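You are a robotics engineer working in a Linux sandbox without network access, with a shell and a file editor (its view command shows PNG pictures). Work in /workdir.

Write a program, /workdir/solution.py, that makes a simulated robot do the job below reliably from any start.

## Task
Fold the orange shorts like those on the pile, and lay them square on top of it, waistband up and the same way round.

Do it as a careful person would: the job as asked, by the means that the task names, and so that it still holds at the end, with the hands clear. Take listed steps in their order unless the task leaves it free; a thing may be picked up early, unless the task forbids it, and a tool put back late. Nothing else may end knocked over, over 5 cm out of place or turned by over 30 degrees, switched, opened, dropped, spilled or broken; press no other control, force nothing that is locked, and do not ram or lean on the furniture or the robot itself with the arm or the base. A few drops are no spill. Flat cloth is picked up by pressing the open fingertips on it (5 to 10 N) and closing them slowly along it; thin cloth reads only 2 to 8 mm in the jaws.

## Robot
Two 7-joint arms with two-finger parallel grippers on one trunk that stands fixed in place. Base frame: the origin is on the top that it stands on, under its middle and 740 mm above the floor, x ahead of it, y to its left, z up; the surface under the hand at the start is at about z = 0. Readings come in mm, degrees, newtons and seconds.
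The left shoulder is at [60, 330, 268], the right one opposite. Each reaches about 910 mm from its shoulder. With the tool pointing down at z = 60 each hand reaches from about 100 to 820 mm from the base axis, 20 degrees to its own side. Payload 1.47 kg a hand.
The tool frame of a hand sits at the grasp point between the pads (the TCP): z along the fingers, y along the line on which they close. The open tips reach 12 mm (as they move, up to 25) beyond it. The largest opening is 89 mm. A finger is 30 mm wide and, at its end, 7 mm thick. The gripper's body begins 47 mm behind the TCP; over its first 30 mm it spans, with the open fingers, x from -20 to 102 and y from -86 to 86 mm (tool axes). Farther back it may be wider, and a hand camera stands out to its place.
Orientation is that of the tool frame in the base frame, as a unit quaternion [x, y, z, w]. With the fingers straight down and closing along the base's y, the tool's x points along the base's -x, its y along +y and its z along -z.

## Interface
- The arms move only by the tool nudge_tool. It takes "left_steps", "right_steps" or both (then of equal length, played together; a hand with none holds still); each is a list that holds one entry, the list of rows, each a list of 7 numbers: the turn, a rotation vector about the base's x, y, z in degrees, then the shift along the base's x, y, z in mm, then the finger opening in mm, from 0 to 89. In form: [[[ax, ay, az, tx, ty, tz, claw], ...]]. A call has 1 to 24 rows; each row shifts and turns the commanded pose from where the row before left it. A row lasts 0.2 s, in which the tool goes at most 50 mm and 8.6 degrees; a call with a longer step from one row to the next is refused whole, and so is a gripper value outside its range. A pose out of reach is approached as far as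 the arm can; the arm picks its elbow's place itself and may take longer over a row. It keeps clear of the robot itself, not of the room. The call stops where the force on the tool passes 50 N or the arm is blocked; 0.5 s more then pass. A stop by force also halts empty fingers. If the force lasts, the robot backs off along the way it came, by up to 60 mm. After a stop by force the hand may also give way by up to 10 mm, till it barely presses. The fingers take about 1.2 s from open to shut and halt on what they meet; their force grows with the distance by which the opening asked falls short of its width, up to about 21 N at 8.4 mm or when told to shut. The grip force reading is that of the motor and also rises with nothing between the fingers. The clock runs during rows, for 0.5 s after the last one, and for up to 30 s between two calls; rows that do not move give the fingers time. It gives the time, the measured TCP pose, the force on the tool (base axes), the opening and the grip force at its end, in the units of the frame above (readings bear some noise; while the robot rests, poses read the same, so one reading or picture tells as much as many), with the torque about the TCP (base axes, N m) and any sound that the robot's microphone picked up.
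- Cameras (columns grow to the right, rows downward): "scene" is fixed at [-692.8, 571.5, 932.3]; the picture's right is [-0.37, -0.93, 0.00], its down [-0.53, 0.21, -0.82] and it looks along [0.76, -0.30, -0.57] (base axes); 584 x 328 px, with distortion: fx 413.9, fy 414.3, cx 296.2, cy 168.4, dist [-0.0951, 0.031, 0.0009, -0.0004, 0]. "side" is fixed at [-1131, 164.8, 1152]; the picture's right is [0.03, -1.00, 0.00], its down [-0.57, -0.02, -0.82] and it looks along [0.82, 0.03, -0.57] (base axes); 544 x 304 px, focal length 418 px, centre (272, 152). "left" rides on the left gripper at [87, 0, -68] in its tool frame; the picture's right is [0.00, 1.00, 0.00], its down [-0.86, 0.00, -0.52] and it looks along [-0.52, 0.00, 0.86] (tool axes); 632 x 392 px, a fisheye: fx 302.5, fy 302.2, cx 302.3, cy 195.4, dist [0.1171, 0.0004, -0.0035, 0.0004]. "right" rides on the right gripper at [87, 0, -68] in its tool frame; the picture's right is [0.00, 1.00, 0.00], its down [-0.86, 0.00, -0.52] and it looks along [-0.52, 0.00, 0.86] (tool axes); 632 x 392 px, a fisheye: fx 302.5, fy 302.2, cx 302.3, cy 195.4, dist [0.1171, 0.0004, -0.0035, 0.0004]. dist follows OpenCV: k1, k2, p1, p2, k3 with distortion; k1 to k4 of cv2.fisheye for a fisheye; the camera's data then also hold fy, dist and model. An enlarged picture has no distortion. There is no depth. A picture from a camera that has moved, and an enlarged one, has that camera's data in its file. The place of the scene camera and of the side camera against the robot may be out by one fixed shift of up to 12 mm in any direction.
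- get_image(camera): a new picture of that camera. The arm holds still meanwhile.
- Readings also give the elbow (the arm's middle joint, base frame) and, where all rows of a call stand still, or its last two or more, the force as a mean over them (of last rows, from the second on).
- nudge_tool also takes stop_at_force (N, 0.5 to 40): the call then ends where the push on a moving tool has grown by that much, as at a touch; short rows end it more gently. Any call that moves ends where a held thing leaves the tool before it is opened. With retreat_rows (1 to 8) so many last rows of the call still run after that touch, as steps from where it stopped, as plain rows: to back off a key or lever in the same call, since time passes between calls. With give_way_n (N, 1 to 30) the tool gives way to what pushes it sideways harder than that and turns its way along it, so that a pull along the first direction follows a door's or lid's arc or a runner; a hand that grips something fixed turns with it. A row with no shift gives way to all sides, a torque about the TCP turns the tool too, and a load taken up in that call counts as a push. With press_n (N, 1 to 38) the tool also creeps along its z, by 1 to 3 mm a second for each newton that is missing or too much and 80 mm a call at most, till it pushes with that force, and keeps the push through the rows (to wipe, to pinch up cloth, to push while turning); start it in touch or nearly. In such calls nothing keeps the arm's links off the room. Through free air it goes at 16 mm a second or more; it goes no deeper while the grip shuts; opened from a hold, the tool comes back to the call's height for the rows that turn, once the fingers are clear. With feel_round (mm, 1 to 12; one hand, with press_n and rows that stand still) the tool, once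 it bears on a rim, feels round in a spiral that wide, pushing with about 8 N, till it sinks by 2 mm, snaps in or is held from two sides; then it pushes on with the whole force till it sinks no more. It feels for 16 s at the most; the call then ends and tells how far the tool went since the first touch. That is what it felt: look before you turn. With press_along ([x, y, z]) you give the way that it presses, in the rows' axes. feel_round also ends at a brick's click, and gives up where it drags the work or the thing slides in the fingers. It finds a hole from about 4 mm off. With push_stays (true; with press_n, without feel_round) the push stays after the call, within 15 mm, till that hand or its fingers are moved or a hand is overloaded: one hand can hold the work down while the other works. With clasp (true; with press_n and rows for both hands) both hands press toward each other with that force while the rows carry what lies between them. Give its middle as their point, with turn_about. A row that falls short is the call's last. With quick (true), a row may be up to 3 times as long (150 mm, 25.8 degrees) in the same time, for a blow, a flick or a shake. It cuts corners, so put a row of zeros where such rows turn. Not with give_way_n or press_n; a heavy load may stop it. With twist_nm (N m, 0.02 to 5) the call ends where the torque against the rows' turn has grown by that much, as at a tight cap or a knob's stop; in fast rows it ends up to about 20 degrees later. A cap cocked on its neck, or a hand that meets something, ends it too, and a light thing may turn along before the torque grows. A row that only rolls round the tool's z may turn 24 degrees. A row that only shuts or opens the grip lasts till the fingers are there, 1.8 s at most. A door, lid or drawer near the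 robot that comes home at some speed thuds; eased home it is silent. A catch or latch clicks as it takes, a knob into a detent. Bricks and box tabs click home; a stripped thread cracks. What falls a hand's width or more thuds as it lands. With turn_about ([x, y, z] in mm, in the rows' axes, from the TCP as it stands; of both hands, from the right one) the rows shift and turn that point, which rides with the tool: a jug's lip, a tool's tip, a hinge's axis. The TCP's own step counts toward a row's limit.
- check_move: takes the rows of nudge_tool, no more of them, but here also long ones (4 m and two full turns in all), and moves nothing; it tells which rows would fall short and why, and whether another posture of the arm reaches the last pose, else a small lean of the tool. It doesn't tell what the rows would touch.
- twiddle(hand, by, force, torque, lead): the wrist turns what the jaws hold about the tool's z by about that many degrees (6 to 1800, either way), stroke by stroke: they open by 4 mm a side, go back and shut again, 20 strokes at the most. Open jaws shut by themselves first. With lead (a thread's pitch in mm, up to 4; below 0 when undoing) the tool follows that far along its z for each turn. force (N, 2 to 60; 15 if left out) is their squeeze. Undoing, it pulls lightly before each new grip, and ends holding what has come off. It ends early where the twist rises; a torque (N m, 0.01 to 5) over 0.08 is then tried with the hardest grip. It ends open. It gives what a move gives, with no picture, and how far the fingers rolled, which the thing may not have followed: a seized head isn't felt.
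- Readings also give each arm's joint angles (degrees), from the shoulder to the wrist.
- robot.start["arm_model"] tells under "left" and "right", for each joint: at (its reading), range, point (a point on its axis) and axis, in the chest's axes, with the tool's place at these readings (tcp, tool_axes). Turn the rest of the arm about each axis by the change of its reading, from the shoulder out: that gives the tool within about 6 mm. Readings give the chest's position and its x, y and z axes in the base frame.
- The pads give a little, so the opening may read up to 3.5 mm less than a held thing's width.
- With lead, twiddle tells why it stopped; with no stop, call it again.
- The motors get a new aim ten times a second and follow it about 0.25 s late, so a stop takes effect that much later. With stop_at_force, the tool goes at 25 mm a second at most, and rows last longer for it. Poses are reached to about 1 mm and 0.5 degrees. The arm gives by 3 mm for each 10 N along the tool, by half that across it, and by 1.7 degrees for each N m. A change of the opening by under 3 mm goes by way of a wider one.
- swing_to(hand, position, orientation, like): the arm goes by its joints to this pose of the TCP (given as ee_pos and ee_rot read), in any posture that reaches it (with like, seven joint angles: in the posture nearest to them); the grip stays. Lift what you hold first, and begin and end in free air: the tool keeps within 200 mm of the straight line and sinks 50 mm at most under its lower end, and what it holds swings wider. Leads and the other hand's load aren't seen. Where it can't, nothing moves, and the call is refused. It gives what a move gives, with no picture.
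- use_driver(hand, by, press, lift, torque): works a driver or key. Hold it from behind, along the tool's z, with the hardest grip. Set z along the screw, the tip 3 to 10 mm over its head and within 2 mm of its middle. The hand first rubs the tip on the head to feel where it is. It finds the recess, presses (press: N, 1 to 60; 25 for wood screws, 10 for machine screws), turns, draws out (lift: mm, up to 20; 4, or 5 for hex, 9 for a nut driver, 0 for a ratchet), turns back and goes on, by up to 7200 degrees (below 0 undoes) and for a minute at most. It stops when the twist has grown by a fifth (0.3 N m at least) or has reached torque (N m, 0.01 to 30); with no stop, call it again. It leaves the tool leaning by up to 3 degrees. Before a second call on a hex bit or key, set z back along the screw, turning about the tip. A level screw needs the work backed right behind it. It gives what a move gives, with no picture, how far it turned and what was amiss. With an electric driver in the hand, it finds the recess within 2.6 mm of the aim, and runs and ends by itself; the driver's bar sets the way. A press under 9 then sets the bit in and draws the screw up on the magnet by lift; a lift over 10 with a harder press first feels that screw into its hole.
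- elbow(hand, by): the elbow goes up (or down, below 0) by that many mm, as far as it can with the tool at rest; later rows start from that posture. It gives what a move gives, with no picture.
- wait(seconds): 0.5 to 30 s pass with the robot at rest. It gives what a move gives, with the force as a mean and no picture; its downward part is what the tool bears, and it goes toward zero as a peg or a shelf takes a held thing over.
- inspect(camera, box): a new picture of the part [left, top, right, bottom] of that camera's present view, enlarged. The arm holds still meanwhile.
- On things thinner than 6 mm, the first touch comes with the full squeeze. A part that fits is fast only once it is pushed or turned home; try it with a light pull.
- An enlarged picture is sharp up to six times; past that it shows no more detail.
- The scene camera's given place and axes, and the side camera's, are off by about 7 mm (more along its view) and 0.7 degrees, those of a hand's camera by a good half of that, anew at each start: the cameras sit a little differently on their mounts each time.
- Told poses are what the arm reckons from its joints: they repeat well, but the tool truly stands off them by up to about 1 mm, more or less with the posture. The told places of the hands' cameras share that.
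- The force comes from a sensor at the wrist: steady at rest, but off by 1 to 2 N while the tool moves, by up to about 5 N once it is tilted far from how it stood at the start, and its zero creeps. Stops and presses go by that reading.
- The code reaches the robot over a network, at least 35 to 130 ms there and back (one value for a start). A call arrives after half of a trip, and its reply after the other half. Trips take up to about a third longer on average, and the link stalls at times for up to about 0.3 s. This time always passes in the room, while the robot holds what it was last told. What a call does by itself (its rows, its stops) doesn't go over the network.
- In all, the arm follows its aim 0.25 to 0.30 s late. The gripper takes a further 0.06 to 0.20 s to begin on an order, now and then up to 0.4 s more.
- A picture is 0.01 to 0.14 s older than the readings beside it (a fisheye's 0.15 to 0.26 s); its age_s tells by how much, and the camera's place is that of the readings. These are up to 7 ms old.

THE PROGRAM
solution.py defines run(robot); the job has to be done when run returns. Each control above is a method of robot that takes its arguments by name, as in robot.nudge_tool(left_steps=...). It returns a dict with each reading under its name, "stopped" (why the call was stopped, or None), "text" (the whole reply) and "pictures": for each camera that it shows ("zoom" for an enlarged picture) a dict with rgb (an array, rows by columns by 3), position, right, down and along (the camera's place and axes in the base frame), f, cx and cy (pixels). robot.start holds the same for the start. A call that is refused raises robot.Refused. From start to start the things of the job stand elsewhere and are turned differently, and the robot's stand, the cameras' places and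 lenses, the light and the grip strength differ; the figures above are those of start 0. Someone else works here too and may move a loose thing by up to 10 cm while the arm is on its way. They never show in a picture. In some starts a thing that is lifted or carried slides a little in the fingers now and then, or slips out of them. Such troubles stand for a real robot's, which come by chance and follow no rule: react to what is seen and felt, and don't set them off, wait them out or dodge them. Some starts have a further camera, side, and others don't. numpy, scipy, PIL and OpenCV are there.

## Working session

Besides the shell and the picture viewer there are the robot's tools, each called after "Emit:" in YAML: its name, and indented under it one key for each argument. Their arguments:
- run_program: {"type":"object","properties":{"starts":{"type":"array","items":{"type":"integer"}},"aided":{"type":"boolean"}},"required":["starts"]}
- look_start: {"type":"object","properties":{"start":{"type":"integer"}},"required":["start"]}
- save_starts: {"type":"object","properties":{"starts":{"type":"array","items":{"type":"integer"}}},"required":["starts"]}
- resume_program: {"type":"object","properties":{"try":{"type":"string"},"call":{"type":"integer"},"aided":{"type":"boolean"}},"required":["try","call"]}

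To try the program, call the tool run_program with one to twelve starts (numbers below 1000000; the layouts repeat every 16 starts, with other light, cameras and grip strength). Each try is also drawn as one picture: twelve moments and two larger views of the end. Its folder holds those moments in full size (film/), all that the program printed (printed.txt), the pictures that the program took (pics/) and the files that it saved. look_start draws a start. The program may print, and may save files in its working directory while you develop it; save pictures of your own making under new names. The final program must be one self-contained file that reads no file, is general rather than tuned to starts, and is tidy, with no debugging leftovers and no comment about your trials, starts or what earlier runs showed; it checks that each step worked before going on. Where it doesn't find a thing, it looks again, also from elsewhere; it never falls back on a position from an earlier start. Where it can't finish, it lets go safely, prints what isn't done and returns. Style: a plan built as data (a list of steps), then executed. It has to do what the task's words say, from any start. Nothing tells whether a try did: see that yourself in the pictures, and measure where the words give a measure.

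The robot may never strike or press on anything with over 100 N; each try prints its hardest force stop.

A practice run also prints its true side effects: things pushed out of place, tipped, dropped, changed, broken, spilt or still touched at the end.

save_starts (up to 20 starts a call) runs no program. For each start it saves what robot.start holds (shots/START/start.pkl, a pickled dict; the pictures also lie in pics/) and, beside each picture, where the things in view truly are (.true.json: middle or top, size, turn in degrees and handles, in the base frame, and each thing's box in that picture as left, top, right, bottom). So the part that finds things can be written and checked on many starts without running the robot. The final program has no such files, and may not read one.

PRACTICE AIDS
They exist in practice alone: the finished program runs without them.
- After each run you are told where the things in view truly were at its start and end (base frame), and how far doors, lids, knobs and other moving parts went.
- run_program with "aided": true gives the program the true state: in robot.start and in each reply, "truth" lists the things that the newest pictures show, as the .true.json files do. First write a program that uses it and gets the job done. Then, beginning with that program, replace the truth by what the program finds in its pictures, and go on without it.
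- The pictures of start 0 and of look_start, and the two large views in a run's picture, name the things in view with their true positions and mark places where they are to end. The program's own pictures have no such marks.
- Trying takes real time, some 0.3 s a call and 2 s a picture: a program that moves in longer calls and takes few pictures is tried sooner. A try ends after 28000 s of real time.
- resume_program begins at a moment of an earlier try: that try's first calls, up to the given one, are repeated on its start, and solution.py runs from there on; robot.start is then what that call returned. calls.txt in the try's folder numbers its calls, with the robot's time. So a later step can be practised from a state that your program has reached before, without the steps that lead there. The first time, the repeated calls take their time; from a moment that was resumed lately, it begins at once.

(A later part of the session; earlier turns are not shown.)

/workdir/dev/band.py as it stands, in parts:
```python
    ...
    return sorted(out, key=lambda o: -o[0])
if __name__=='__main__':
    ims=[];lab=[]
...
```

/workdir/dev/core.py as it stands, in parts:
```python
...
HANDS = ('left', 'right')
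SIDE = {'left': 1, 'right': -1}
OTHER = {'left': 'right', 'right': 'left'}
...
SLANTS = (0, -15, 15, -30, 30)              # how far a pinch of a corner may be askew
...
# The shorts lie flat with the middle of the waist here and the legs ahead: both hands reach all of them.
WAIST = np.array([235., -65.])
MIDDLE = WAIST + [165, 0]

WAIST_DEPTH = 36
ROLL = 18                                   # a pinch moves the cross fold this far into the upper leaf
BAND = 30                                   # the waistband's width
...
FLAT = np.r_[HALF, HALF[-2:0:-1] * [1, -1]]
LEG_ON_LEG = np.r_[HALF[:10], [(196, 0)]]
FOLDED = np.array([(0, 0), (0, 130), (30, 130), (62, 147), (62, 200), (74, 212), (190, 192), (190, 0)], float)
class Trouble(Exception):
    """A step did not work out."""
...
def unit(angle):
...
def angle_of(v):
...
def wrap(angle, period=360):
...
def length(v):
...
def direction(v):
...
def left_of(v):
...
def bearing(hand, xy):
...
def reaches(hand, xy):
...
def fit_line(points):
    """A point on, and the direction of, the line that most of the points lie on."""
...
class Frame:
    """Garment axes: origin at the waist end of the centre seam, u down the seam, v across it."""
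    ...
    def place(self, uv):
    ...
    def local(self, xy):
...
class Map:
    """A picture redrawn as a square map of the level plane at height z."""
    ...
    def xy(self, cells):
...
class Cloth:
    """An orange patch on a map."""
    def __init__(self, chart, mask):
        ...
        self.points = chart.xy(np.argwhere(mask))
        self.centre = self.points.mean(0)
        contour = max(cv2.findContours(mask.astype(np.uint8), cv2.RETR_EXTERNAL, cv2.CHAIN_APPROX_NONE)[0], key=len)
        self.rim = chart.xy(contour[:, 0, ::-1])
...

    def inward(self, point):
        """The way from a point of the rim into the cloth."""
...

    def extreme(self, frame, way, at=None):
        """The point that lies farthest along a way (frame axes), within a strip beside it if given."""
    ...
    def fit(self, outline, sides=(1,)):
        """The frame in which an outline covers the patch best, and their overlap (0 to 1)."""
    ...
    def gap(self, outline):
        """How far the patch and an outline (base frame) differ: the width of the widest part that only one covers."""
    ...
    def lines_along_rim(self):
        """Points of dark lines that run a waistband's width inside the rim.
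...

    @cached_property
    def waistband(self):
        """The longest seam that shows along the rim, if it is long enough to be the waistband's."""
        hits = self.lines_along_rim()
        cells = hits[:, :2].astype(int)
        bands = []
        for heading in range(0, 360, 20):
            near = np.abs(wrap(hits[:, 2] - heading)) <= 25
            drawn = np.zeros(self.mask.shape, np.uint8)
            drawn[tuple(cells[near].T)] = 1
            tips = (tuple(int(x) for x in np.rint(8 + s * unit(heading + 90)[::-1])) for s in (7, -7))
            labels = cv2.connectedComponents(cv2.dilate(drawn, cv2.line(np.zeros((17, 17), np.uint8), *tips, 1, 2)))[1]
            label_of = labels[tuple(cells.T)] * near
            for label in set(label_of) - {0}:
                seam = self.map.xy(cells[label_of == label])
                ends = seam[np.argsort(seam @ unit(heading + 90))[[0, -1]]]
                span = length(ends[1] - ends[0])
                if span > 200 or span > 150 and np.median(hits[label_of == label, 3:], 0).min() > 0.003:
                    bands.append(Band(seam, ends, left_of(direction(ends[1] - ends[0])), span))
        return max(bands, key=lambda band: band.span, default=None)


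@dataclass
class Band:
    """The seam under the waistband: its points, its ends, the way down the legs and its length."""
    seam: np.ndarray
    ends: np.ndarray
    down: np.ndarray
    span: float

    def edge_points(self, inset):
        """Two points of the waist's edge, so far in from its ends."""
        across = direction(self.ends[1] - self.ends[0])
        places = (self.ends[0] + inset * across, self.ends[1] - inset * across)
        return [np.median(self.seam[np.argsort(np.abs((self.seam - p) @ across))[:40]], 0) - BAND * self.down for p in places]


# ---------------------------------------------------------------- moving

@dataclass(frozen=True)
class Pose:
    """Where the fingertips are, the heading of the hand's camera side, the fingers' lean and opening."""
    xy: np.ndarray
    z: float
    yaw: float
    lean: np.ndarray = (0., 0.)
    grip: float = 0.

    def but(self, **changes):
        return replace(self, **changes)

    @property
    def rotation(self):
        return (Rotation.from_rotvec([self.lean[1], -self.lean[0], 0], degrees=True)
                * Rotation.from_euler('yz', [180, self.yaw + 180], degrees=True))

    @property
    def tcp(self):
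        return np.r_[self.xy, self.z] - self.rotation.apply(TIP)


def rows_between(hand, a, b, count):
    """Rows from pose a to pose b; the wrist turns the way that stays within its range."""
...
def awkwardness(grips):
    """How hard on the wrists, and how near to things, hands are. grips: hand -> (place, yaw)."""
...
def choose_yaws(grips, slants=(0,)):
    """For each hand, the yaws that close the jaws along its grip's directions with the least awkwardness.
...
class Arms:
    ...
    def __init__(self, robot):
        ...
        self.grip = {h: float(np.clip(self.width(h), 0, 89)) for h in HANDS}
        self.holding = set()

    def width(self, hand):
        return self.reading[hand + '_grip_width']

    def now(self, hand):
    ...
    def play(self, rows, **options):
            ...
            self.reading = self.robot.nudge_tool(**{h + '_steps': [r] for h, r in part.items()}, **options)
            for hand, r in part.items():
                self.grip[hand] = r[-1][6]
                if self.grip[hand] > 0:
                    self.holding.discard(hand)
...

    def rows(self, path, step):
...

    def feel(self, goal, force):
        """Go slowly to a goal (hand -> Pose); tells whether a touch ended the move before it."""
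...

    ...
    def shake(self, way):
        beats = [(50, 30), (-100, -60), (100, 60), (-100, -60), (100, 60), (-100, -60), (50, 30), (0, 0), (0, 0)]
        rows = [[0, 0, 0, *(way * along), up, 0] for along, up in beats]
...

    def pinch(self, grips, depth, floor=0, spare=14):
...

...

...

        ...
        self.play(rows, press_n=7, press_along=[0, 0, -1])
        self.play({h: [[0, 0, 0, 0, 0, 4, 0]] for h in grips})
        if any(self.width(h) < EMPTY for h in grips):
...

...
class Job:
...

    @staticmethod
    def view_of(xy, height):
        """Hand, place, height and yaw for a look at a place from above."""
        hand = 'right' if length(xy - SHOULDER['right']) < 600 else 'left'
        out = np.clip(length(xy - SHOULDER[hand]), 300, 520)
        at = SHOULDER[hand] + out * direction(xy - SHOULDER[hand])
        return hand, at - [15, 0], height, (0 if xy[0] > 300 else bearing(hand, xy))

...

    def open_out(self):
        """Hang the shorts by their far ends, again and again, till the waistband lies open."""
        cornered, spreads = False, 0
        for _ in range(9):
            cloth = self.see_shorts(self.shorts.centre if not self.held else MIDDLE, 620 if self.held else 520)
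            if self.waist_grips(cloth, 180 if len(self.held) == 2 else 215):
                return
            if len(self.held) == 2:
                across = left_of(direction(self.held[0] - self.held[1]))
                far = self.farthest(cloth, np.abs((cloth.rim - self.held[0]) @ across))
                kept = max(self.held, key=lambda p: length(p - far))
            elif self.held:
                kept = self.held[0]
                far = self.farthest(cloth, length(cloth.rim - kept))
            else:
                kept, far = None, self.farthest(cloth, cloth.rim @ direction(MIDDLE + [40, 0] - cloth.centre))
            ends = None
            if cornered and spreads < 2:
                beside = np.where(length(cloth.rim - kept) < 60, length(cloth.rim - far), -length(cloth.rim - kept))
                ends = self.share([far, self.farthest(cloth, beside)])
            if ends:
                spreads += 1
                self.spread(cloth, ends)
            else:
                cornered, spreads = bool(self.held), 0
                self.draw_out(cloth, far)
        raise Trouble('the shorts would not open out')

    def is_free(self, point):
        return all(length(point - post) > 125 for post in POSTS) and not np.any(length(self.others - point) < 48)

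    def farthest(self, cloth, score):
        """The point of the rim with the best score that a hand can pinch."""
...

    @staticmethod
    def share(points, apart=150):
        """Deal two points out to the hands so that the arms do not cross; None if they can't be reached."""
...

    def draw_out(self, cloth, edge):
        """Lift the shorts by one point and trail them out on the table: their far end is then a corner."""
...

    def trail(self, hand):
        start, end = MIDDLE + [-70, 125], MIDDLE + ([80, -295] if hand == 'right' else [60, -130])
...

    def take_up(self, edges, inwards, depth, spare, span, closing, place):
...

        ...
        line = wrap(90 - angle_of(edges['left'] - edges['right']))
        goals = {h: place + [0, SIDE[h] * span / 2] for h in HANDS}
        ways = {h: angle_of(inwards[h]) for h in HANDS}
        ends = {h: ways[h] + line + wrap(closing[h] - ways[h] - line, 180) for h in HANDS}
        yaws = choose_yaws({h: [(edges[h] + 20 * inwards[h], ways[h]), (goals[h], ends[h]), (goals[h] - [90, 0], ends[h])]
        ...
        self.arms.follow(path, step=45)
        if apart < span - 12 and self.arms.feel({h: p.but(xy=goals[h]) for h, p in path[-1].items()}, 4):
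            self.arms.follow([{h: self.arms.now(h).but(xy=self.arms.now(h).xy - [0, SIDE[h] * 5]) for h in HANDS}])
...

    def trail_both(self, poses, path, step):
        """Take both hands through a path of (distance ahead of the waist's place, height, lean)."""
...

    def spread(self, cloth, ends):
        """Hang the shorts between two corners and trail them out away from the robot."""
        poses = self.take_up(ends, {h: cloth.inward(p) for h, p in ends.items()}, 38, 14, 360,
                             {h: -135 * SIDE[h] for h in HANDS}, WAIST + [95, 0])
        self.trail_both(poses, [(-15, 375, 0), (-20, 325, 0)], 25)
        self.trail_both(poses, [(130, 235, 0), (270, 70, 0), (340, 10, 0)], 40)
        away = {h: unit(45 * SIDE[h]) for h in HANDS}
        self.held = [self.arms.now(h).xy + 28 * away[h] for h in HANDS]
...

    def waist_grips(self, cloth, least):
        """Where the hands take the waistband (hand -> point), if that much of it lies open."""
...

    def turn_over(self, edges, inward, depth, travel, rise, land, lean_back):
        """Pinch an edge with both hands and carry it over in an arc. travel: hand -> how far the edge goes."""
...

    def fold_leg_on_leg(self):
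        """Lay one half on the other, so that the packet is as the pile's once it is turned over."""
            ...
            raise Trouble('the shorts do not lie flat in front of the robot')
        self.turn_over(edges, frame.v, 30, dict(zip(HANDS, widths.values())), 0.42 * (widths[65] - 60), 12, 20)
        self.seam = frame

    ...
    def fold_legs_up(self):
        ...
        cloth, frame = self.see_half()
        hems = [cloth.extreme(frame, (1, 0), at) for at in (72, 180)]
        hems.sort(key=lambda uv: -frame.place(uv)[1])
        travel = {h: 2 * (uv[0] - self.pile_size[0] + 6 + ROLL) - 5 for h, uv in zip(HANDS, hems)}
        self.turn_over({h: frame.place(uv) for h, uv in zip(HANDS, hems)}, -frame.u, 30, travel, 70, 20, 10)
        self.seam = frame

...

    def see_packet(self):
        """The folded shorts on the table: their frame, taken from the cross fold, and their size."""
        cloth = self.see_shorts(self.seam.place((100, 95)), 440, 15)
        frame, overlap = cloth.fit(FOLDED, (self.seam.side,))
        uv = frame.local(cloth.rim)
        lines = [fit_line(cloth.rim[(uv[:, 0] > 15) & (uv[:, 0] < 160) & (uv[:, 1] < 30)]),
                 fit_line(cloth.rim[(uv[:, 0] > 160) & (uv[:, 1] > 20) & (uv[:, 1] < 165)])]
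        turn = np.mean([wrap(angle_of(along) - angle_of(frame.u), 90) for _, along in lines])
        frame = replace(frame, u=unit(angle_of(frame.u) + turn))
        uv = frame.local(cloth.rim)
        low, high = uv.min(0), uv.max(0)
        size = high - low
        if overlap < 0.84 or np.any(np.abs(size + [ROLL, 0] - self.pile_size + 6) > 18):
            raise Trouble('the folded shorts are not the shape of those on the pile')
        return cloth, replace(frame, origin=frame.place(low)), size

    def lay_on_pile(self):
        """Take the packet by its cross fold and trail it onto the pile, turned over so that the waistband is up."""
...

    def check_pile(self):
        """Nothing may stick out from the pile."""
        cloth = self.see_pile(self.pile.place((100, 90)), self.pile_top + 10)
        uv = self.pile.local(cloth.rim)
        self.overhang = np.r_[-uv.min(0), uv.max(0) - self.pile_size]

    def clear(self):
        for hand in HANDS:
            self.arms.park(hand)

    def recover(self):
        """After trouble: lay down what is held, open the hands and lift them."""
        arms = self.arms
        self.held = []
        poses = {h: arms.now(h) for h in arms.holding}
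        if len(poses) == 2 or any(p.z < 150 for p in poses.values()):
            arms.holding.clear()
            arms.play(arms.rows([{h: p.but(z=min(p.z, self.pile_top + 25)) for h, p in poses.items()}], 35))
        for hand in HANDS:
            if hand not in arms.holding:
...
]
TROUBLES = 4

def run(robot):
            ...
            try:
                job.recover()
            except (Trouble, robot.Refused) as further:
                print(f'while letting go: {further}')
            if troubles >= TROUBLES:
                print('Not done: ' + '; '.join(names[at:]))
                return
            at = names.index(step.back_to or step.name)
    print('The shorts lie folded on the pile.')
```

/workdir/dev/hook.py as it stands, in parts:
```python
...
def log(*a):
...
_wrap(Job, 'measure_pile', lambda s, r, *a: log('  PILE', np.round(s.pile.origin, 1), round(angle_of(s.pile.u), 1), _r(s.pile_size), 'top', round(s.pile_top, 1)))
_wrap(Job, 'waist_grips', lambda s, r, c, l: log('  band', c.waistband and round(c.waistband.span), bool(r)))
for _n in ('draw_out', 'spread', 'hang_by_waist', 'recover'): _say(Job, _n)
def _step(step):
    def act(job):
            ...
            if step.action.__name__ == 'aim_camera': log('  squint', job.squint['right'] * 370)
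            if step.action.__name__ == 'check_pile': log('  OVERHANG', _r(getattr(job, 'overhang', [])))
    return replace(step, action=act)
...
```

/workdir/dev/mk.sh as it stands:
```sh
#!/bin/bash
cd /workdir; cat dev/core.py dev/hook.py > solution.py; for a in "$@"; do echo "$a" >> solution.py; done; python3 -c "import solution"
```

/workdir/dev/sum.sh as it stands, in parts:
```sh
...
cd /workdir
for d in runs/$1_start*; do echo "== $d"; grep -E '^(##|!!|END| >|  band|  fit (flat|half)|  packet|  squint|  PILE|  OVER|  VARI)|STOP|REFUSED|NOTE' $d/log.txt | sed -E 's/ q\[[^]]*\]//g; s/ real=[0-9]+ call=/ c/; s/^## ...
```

View /workdir/dev/m1.png

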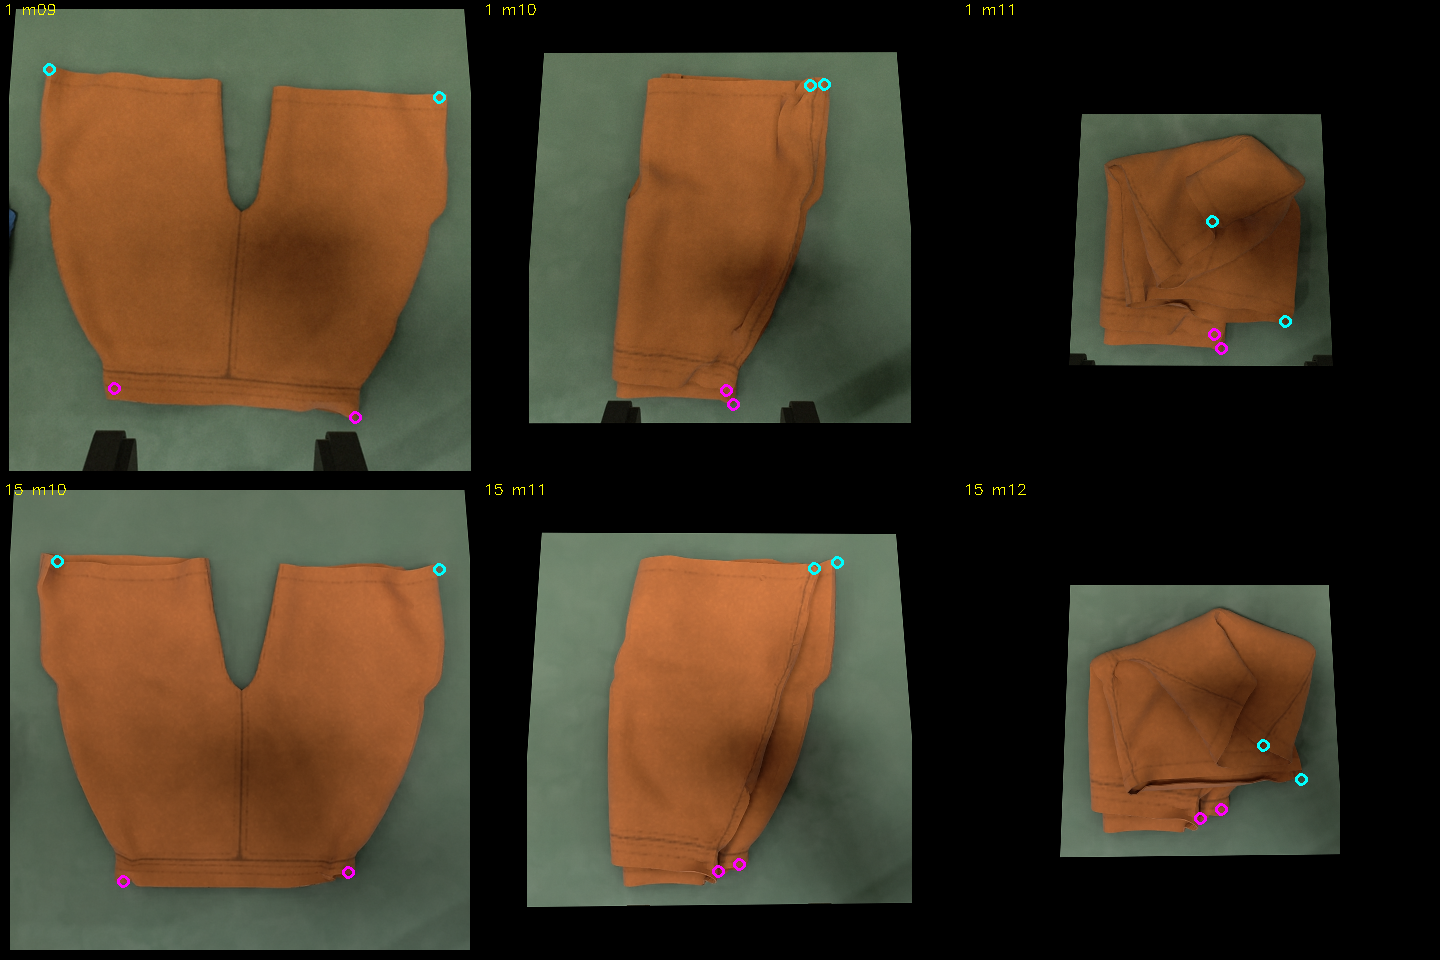

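```bash
cd /workdir; python3 - <<'EOF'
s=open('dev/core.py').read()
def rep(a,b):
    global s
    assert s.count(a)==1,(a,s.count(a))
    s=s.replace(a,b)
def between(a,b,new):
    global s
    i=s.index(a); j=s.index(b,i)
    s=s[:i]+new+s[j:]
rep("WAIST = np.array([235., -65.])","WAIST = np.array([245., -65.])")
rep("MIDDLE = WAIST + [165, 0]","MIDDLE = WAIST + [155, 0]")
rep("WAIST_DEPTH = 36\n","")
rep('''        self.centre = self.points.mean(0)
''','''        self.centre, self.area = self.points.mean(0), len(self.points) * chart.cell ** 2
''')
rep('''    def inward(self, point):''','''    def covers(self, points):
        cells = np.rint((self.map.corner - points) / self.map.cell)
        return ndimage.map_coordinates(self.mask, cells.T, order=0)

    def core(self, margin):
        """Points that lie at least so far inside the rim."""
        return self.map.xy(np.argwhere(ndimage.distance_transform_edt(self.mask) * self.map.cell > margin)[::7])

    def inward(self, point):''')
between('''    @cached_property
    def waistband''','# ---------------------------------------------------------------- moving','''    @cached_property
    def seams(self):
        """The seams that run a waistband's width inside the rim."""
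        hits = self.lines_along_rim()
        cells = hits[:, :2].astype(int)
        seams = []
        for heading in range(0, 360, 20):
            near = np.abs(wrap(hits[:, 2] - heading)) <= 25
            drawn = np.zeros(self.mask.shape, np.uint8)
            drawn[tuple(cells[near].T)] = 1
            tips = (tuple(int(x) for x in np.rint(8 + s * unit(heading + 90)[::-1])) for s in (7, -7))
            labels = cv2.connectedComponents(cv2.dilate(drawn, cv2.line(np.zeros((17, 17), np.uint8), *tips, 1, 2)))[1]
            label_of = labels[tuple(cells.T)] * near
            for label in set(label_of) - {0}:
                points = self.map.xy(cells[label_of == label])
                ends = points[np.argsort(points @ unit(heading + 90))[[0, -1]]]
                if length(ends[1] - ends[0]) > 50:
                    seams.append(Seam(points, ends, np.median(hits[label_of == label, 3:], 0).min() > 0.003))
        return seams

    @cached_property
    def waistband(self):
        """The seam under the waistband, if enough of it shows; drawn out to the rim if that makes a whole waist."""
        seam = max((s for s in self.seams if s.span > (130 if s.ribbed else 200)), key=lambda s: s.span, default=None)
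        if not seam:
            return None
        ends = []
        for end, way in zip(seam.ends, (-seam.across, seam.across)):
            line = end + np.outer(np.arange(130), way)
            ends.append(line[np.argmin(self.covers(line - 4 * seam.down) & ~self.covers(line - 50 * seam.down))])
        whole = replace(seam, ends=np.array(ends))
        return whole if 225 < whole.span < 275 else seam


@dataclass
class Seam:
    """A stitched line: its points, its ends, and whether the waistband's finer lines run beside it."""
    points: np.ndarray
    ends: np.ndarray
    ribbed: bool

    @property
    def span(self):
        return length(self.ends[1] - self.ends[0])

    @property
    def across(self):
        return direction(self.ends[1] - self.ends[0])

    @property
    def down(self):
        """The way from the rim into the cloth."""
        return left_of(self.across)

    def edge_point(self, place):
        """The point of the waist's edge beside a place on the seam."""
        near = self.points[np.argsort(np.abs((self.points - place) @ self.across))[:40]]
        return place + self.down * (np.median((near - place) @ self.down) - BAND)


''')
# Arms
rep('''        self.holding = set()

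    def width''','''        self.holding = set()
        self.last_hold = None                       # where a hand was when it last held the cloth

    def width''')
rep('''            for hand, r in part.items():
                self.grip[hand] = r[-1][6]
''','''            for hand in self.holding:
                self.last_hold = self.now(hand).xy
            for hand, r in part.items():
                self.grip[hand] = r[-1][6]
''')
rep('''    def feel(self, goal, force):''','''    def fling(self, path):
        if self.play(self.rows(path, 130), quick=True):
            raise Trouble('a fling was stopped')

    def feel(self, goal, force):''')
rep('''        beats = [(50, 30), (-100, -60), (100, 60), (-100, -60), (100, 60), (-100, -60), (50, 30), (0, 0), (0, 0)]''','''        beats = [(50, 30), (-100, -60), (100, 60), (-100, -60), (100, 60), (-100, -60), (50, 30), (0, 0), (0, 0)]''')
rep('''        self.play({h: [[0, 0, 0, 0, 0, 4, 0]] for h in grips})''','''        self.play({h: [[0, 0, 0, 0, 0, 5, 0]] for h in grips})''')
between('    def open_out(self):','    def is_free(','''    def open_out(self):
        """Hang the shorts by their far ends, again and again, till the waistband lies open."""
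        cornered, spreads = False, 0
        for _ in range(12):
            cloth = self.see_shorts(MIDDLE if self.held else self.shorts.centre, 620 if self.held else 520)
            if self.waist_grips(cloth, 190 if len(self.held) == 2 else 215):
                return
            if not self.held or spreads == 2 and cloth.area < 65000:
                cornered, spreads = False, 0
                self.pluck(self.best(cloth.core(28), lambda p: -length(p - MIDDLE)))
                continue
            if len(self.held) == 2:
                across = left_of(direction(self.held[0] - self.held[1]))
                far = self.best(cloth.rim, lambda p: np.abs((p - self.held[0]) @ across))
            else:
                far = self.best(cloth.rim, lambda p: length(p - self.held[0]))
            kept = max(self.held, key=lambda p: length(p - far))
            beside = self.best(cloth.rim, lambda p: np.where(length(p - kept) < 60, length(p - far), -length(p - kept)))
            ends = cornered and spreads < 2 and self.share([far, beside])
            if ends:
                spreads += 1
                self.spread(cloth, ends)
            else:
                cornered, spreads = True, 0
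                self.draw_out(cloth, far)
        raise Trouble('the shorts would not open out')

''')
between('    def farthest(self','    @staticmethod\n    def share','''    def best(self, points, score):
        """Of the points that a hand can pinch, the one with the best score."""
        for point in points[np.argsort(-score(points))]:
            if any(reaches(h, point) for h in HANDS) and self.is_free(point):
                return point
        raise Trouble('the shorts are out of reach')

''')
rep("def share(points, apart=150):","def share(points, apart=175):")
between('    def draw_out(self','    def trail(self','''    def pluck(self, spot, floor=0):
        """Lift the shorts by their top layer only, so that what is folded falls apart, and trail them out."""
        hand = 'right' if reaches('right', spot) else 'left'
        self.arms.park(OTHER[hand])
        yaw = min(bearing(hand, spot) + np.array([0, -45, 45, -90, 90]), key=lambda a: awkwardness({hand: (spot, a)}))
        way = unit(yaw + 90)
        self.arms.pinch({hand: (spot - 22 * way, way, yaw, np.zeros(2))}, 44, floor, spare=0)
        self.trail(hand)

    def draw_out(self, cloth, edge):
        """Lift the shorts by a point of their rim and trail them out: their far end is then a corner."""
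        inward = cloth.inward(edge)
        hand = 'right' if reaches('right', edge) else 'left'
        self.arms.park(OTHER[hand])
        yaw = choose_yaws({hand: [(edge, angle_of(inward))]}, SLANTS)[hand][0]
        self.arms.pinch({hand: (edge, inward, yaw, 5 * inward)}, 38)
        self.trail(hand)

''')
rep('''        goals = {h: place + [0, SIDE[h] * span / 2] for h in HANDS}
        ways = {h: angle_of(inwards[h]) for h in HANDS}
''','''        apart = min(length(edges['left'] - edges['right']), span)
        goals = {h: place + [0, SIDE[h] * apart / 2] for h in HANDS}
        ways = {h: angle_of(inwards[h]) for h in HANDS}
''')
rep("self.arms.feel({h: p.but(xy=goals[h]) for h, p in path[-1].items()}, 4)","self.arms.feel({h: p.but(xy=place + [0, SIDE[h] * span / 2]) for h, p in path[-1].items()}, 4)")
between('    def trail_both(','    def spread(','''    @staticmethod
    def abreast(poses, path):
        """Goals for both hands from a path of (distance ahead of the waist's place, height, lean)."""
        return [{h: p.but(xy=np.array([WAIST[0] + ahead, p.xy[1]]), z=z, lean=np.array([lean, 0])) for h, p in poses.items()}
                for ahead, z, lean in path]

''')
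rep('''WAIST + [95, 0])
        self.trail_both(poses, [(-15, 375, 0), (-20, 325, 0)], 25)
        self.trail_both(poses, [(130, 235, 0), (270, 70, 0), (340, 10, 0)], 40)
''','''WAIST + [85, 0])
        self.arms.follow(self.abreast(poses, [(-25, 375, 0), (-30, 325, 0)]), step=25)
        self.arms.follow(self.abreast(poses, [(120, 235, 0), (260, 70, 0), (330, 10, 0)]))
''')
between('    def waist_grips(','    def turn_over(','''    def waist_grips(self, cloth, least=190):
        """Where the hands take the waistband (hand -> point), if that much of it lies open."""
        band = cloth.waistband
        if band and band.span > least:
            inset = min(22, (band.span - 180) / 2) * band.across
            points = [band.edge_point(band.ends[0] + inset), band.edge_point(band.ends[1] - inset)]
            return all(map(self.is_free, points)) and self.share(points)

    def hang_by_waist(self, cloth):
        """Shake the shorts out by the waist, fling the legs ahead and draw them back flat."""
        edges = self.waist_grips(cloth)
        if not edges:
            raise Trouble('the waistband does not lie open')
        self.held = []
        poses = self.take_up(edges, dict.fromkeys(HANDS, cloth.waistband.down), 36, 22, 222, dict.fromkeys(HANDS, 0), WAIST + [140, 0])
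        self.arms.follow(self.abreast(poses, [(90, 360, 20)]))
        self.arms.fling(self.abreast(poses, [(340, 350, 20), (260, 250, 20), (175, 140, 15)]))
        self.arms.follow(self.abreast(poses, [(78, 25, 8), (30, 8, 5)]))
        self.arms.let_go(dict.fromkeys(HANDS, unit(180)), stroke=22)

    def lay_flat(self):
        """Hang the shorts by the waist till they lie flat; what is tucked in there drops out when they hang by the hems."""
        cloth = self.shorts
        for attempt in range(5):
            self.hang_by_waist(cloth)
            cloth = self.see_shorts(MIDDLE)
            frame, overlap = cloth.fit(FLAT)
            if overlap < 0.7:
                break
            tucked = cloth.extreme(frame, (0, 1), 25)[1] - cloth.extreme(frame, (0, -1), 25)[1] < 236
            if not tucked and overlap > 0.935 and cloth.gap(frame.place(FLAT)) < 19:
                return
            if tucked or attempt % 2 or not self.waist_grips(cloth):
                hems = self.share([frame.place(cloth.extreme(frame, (1, side))) for side in (1, -1)])
                if not hems or not all(map(self.is_free, hems.values())):
                    break
                self.spread(cloth, hems)
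                cloth = self.see_shorts(MIDDLE)
        raise Trouble('the shorts would not lie flat')

''')
between('    def turn_over(','    def fold_leg_on_leg(','''    def turn_over(self, edges, inward, depth, travel, rise, land, leans):
        """Pinch an edge with both hands and carry it over in an arc.

        travel: hand -> how far the edge goes. leans: of the fingers along that way, at its start and end.
        """
        way = angle_of(inward)
        starts = {h: edges[h] + inward * depth for h in HANDS}
        shifts = {h: inward * (travel[h] - 2 * depth) for h in HANDS}
        yaws = choose_yaws({h: [(starts[h], way), (starts[h] + shifts[h], way)] for h in HANDS})
        close = length(edges['left'] - edges['right']) < 170
        apart = {h: 13 * close * direction(edges[OTHER[h]] - edges[h]) for h in HANDS}
        self.arms.pinch({h: (edges[h], inward, yaws[h][0], leans[0] * inward + apart[h]) for h in HANDS}, depth)
        path = []
        for angle in np.radians(np.arange(30, 181, 30)):
            part = (1 - np.cos(angle)) / 2
            path.append({h: Pose(starts[h] + shifts[h] * part, land + rise * np.sin(angle), yaws[h][0],
                                 np.interp(part, (0, 1), leans) * inward + apart[h]) for h in HANDS})
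        self.arms.follow(path, step=30)

''')
rep('''dict(zip(HANDS, widths.values())), 0.42 * (widths[65] - 60), 12, 20)
''','''{h: w + 4 for h, w in zip(HANDS, widths.values())}, 0.42 * (widths[65] - 60), 12, (5, -20))
        self.arms.let_go(dict.fromkeys(HANDS, frame.v), stroke=30)
''')
rep("for at in (72, 180)]","for at in (76, 166)]")
rep("-frame.u, 30, travel, 70, 20, 10)\n","-frame.u, 38, travel, 70, 20, (7, 8))\n        self.arms.let_go(dict.fromkeys(HANDS, -frame.u), stroke=20)\n")
between('    def see_packet(','    def lay_on_pile(','''    def see_packet(self):
        """The folded shorts on the table: their frame, squared to the two folds, and their size."""
        cloth = self.see_shorts(self.seam.place((90, 95)), 440, 15)
        uv = self.seam.local(cloth.rim)
        sides = [cloth.rim[(uv[:, 0] > 25) & (uv[:, 0] < 135) & (uv[:, 1] < 60)],
                 cloth.rim[(uv[:, 0] > 120) & (uv[:, 1] > 25) & (uv[:, 1] < 160)]]
        turns = [wrap(angle_of(fit_line(side)[1]) - angle_of(self.seam.u), 90) for side in sides]
        frame = replace(self.seam, u=unit(angle_of(self.seam.u) + np.mean(turns)))
        uv = frame.local(cloth.rim)
        size = np.ptp(uv, axis=0)
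        crooked = np.ptp(frame.local(sides[1])[:, 0])
        if crooked > 16 or np.any(np.abs(size + [ROLL, 0] - (self.pile_size - 4)) > 18):
            raise Trouble('the folded shorts are not the shape of those on the pile')
        return cloth, replace(frame, origin=frame.place(uv.min(0))), size

''')
between('    def check_pile(','    def clear(','''    def check_pile(self):
        """Nothing may stick out from the pile, and the waistband has to show on top, along the pile's own."""
        cloth = self.see_pile(self.pile.place((100, 90)), self.pile_top + 12)
        uv = self.pile.local(cloth.rim)
        self.overhang = np.r_[-uv.min(0), uv.max(0) - self.pile_size]
        if self.overhang.max() > 14:
            raise Trouble('the shorts stick out from the pile')
        if not any(seam.span > 70 and seam.down @ self.pile.u > 0.98 and np.abs(self.pile.local(seam.ends)[:, 0] - BAND - 4).max() < 20
                   for seam in cloth.seams):
            raise Trouble('the waistband does not lie along that of the pile')

    def take_off_pile(self):
        """If the shorts were left on the pile, take them back to the free part of the table."""
        uv = self.pile.local(self.arms.last_hold)
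        spot = np.clip(uv, (60, 50), (130, 120))
        if length(uv - spot) < 90:
            self.pluck(self.pile.place(spot), self.pile_top + 10)

''')
between('@dataclass(frozen=True)\nclass Step','TROUBLES = 4','''@dataclass(frozen=True)
class Step:
    name: str
    action: callable
    back_to: str            # the step to go on from after trouble
    undo: callable = None   # what has to be done first then


FIND, OPEN = 'find the shorts and the pile', 'open the shorts out'
PLAN = [
    Step(FIND, Job.find_things, FIND),
    Step("feel the pile's height", Job.feel_pile, FIND),
    Step('check the camera', Job.aim_camera, FIND),
    Step(OPEN, Job.open_out, OPEN),
    Step('lay them flat', Job.lay_flat, OPEN),
    Step('fold leg on leg', Job.fold_leg_on_leg, OPEN),
    Step('fold the legs up', Job.fold_legs_up, OPEN),
    Step('measure the pile', Job.measure_pile, FIND),
    Step('lay them on the pile', Job.lay_on_pile, OPEN, Job.take_off_pile),
    Step('check the pile', Job.check_pile, FIND, Job.take_off_pile),
    Step('take the hands away', Job.clear, 'take the hands away'),
]
''')
rep('''                job.recover()
            except''','''                job.recover()
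                if step.undo and troubles < TROUBLES:
                    step.undo(job)
            except''')
rep("names.index(step.back_to or step.name)","names.index(step.back_to)")
open('dev/core.py','w').write(s)
h=open('dev/hook.py').read()
h=h.replace("('draw_out', 'spread',","('pluck', 'draw_out', 'spread',").replace("lambda s, r, c, l: log","lambda s, r, c, l=0: log")
h=h.replace("if step.action.__name__ == 'check_pile': log('  OVERHANG', _r(getattr(job, 'overhang', [])))","if step.action.__name__ == 'check_pile': log('  OVERHANG', _r(getattr(job, 'overhang', [])))")
open('dev/hook.py','w').write(h)
EOF
sed -i 's/s\/ > draw_out\/D\/;/s\/ > draw_out\/D\/; s\/ > pluck\/P\/;/' dev/sum.sh; cat dev/band.py | head -30
cat > dev/t5.py <<'EOF'
import sys,glob,cv2,numpy as np
sys.path.insert(0,'/workdir/dev')
from core import *
def loadmap(f):
    d=np.load(f); m=Map.__new__(Map); m.rgb,m.seen,m.corner,m.cell=d['rgb'],d['seen'],d['corner'],float(d['cell'])
    return Cloth(m,d['mask']),d['truth']
if __name__=='__main__':
    from mont import mont
    ims=[];lab=[]
    for f in sorted(glob.glob('/workdir/runs/018_start*/m*_shorts.png')):
        c,t=loadmap(f.replace('_shorts.png','.npz'))
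        b=c.waistband
        if b and b.span>190:
            inset=min(22,(b.span-180)/2)*b.across
            pts=[b.edge_point(b.ends[0]+inset),b.edge_point(b.ends[1]-inset)]
            err=max(min(length(p-t[2:,:2])) for p in pts)
            raw=max(s.span for s in c.seams)
            if err>42 or raw<b.span-25:
                im=cv2.imread(f)
                for p in pts: cv2.circle(im,tuple(int(x) for x in ((c.map.corner-p)/c.map.cell)[::-1]),8,(0,255,255),-1)
                ims.append(cv2.resize(im,(250,250),interpolation=cv2.INTER_AREA)); lab.append(f.split('start')[1][:6]+' %d>%d e%d'%(raw,b.span,err))
    mont(ims,6,'/workdir/dev/m1.png',labels=lab)
EOF
python3 dev/t5.py
```

```text
import sys,glob,cv2,numpy as np,time
sys.path.insert(0,'/workdir/dev')
from core import *
from mont import mont
def loadmap(f):
    d=np.load(f); m=Map.__new__(Map); m.rgb=d['rgb']; m.seen=d['seen']; m.corner=d['corner']; m.cell=float(d['cell'])
    return Cloth(m,d['mask']),d['truth']
def bands(self):
    grey = np.log(self.map.rgb[..., :2].astype(np.float32) @ np.float32([0.7, 0.3]) + 3)
    inside = ndimage.binary_erosion(self.mask, iterations=2).astype(np.uint8)
    n = len(grey)
    big = int(1.42 * n)
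    hits = []
    for angle in range(0, 180, 10):
        turn = cv2.getRotationMatrix2D((n / 2, n / 2), angle, 1) + [[0, 0, (big - n) / 2]] * 2
        back = cv2.invertAffineTransform(turn)
        within = cv2.warpAffine(inside, turn, (big, big)) > 0
        dark = ndimage.gaussian_filter(cv2.warpAffine(grey, turn, (big, big), flags=cv2.INTER_CUBIC), (1.3, 4), order=(2, 0))
        crests = within & (dark > 0.012) & (dark == ndimage.maximum_filter1d(dark, 17, 0))
        for sign in (1, -1):
            r, c = np.nonzero(crests & np.roll(within, -sign * 20, 0) & ~np.roll(within, -sign * 50, 0))
            second, between, third, beyond = (dark[(r + sign * d) % big, c] for d in (7, 11, 16, 20))
            cells = (np.c_[c, r] @ back[:, :2].T + back[:, 2])[:, ::-1]
            hits.append(np.c_[cells, np.full(len(r), 180 * (sign > 0) - angle), dark[r, c], second - between, third - between, third - beyond])
    hits = np.concatenate(hits)
    cells = np.clip(np.rint(hits[:, :2]).astype(int), 0, n - 1)
    out = []
    for heading in range(0, 360, 20):
        near = np.abs(wrap(hits[:, 2] - heading)) <= 25
        drawn = np.zeros((n, n), np.uint8)
```

View /workdir/dev/m1.png

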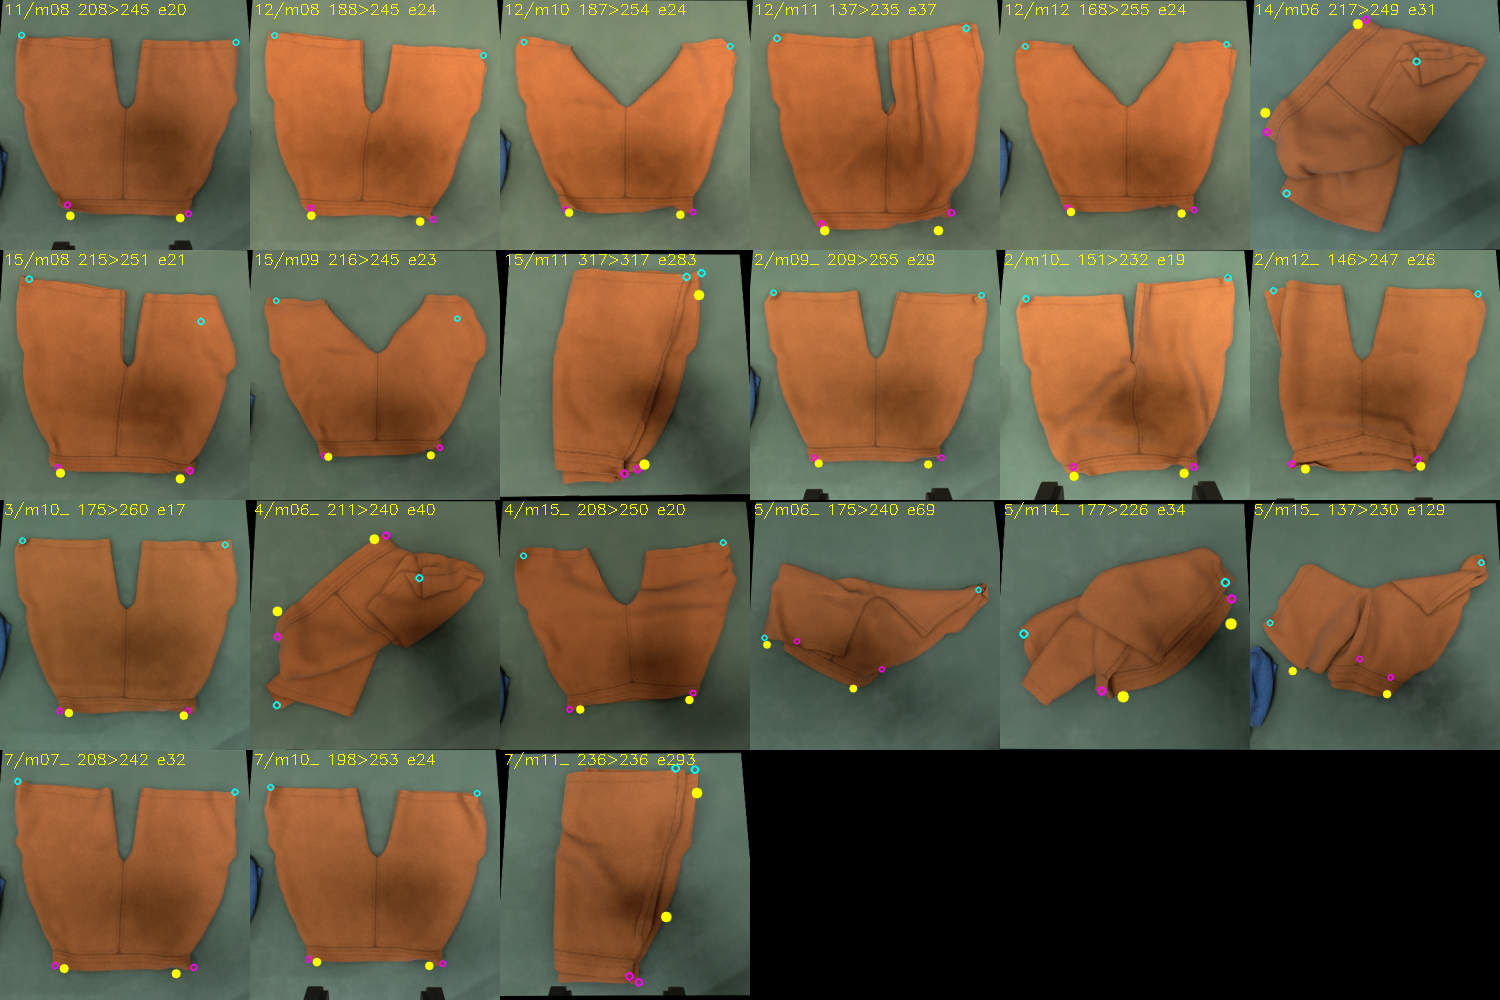

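```bash
cd /workdir; python3 - <<'EOF'
s=open('dev/core.py').read()
s=s.replace("        if not seam:\n            return None\n        ends = []","        if not seam or self.area < 0.55 * AREA:\n            return None\n        ends = []")
s=s.replace("return whole if 225 < whole.span < 275 else seam","return whole if 225 < whole.span < 275 and self.area > 0.76 * AREA else seam")
s=s.replace("cloth.area < 65000","cloth.area < 0.62 * AREA")
s=s.replace("LEG_ON_LEG = ","AREA = cv2.contourArea(FLAT.astype(np.float32))\nLEG_ON_LEG = ")
open('dev/core.py','w').write(s)
EOF
cat > dev/t6.py <<'EOF'
from t5 import *
print(AREA)
for f,o in (('018_start14/m15',(143,-414)),('018_start14/m13',(143,-414)),('017_start8/m13',(214,-404))):
    c,t=loadmap(f'/workdir/runs/{f}.npz'); p=Frame(np.array(o,float),unit(180))
    print(f,[(round(s.span),round(s.down@p.u,3),np.round(p.local(s.ends)[:,0]),s.ribbed) for s in c.seams])
EOF
cd dev; python3 t6.py; cd ..; dev/mk.sh "TROUBLES=2" "T_MAX=340"
```

```text
104810.0
018_start14/m15 [(59, np.float64(0.999), array([15., 18.]), np.False_), (124, np.float64(0.994), array([21., 34.]), np.True_), (129, np.float64(0.943), array([19., 62.]), np.True_), (86, np.float64(0.804), array([10., 61.]), np.False_), (66, np.float64(0.986), array([19., 30.]), np.True_), (93, np.float64(0.119), array([144.,  52.]), np.False_), (93, np.float64(0.119), array([144.,  52.]), np.False_), (105, np.float64(0.373), array([144.,  47.]), np.False_), (110, np.float64(0.327), array([158.,  54.]), np.False_), (114, np.float64(0.332), array([169.,  61.]), np.False_), (117, np.float64(0.996), array([24., 34.]), np.True_)]
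018_start14/m13 [(130, np.float64(0.999), array([32., 26.]), np.False_), (137, np.float64(0.958), array([32., 71.]), np.False_), (85, np.float64(0.8), array([14., 65.]), np.False_), (79, np.float64(0.795), array([14., 62.]), np.False_), (57, np.float64(0.332), array([140.,  86.]), np.False_), (100, np.float64(0.349), array([151.,  57.]), np.False_), (109, np.float64(0.338), array([160.,  57.]), np.False_), (109, np.float64(0.338), array([164.,  61.]), np.False_), (61, np.float64(0.999), array([29., 26.]), np.False_), (102, np.float64(0.343), array([164.,  68.]), np.False_), (127, np.float64(1.0), array([30., 26.]), np.False_)]
017_start8/m13 [(116, np.float64(0.999), array([-7., -1.]), np.False_), (114, np.float64(0.994), array([-13.,  -1.]), np.False_), (92, np.float64(0.99), array([-13.,   0.]), np.False_), (64, np.float64(0.124), array([118.,  54.]), np.False_), (112, np.float64(0.116), array([165.,  54.]), np.False_), (65, np.float64(0.326), array([125.,  64.]), np.False_), (65, np.float64(0.326), array([125.,  64.]), np.False_), (116, np.float64(0.998), array([-7.,  0.]), np.False_)]
```

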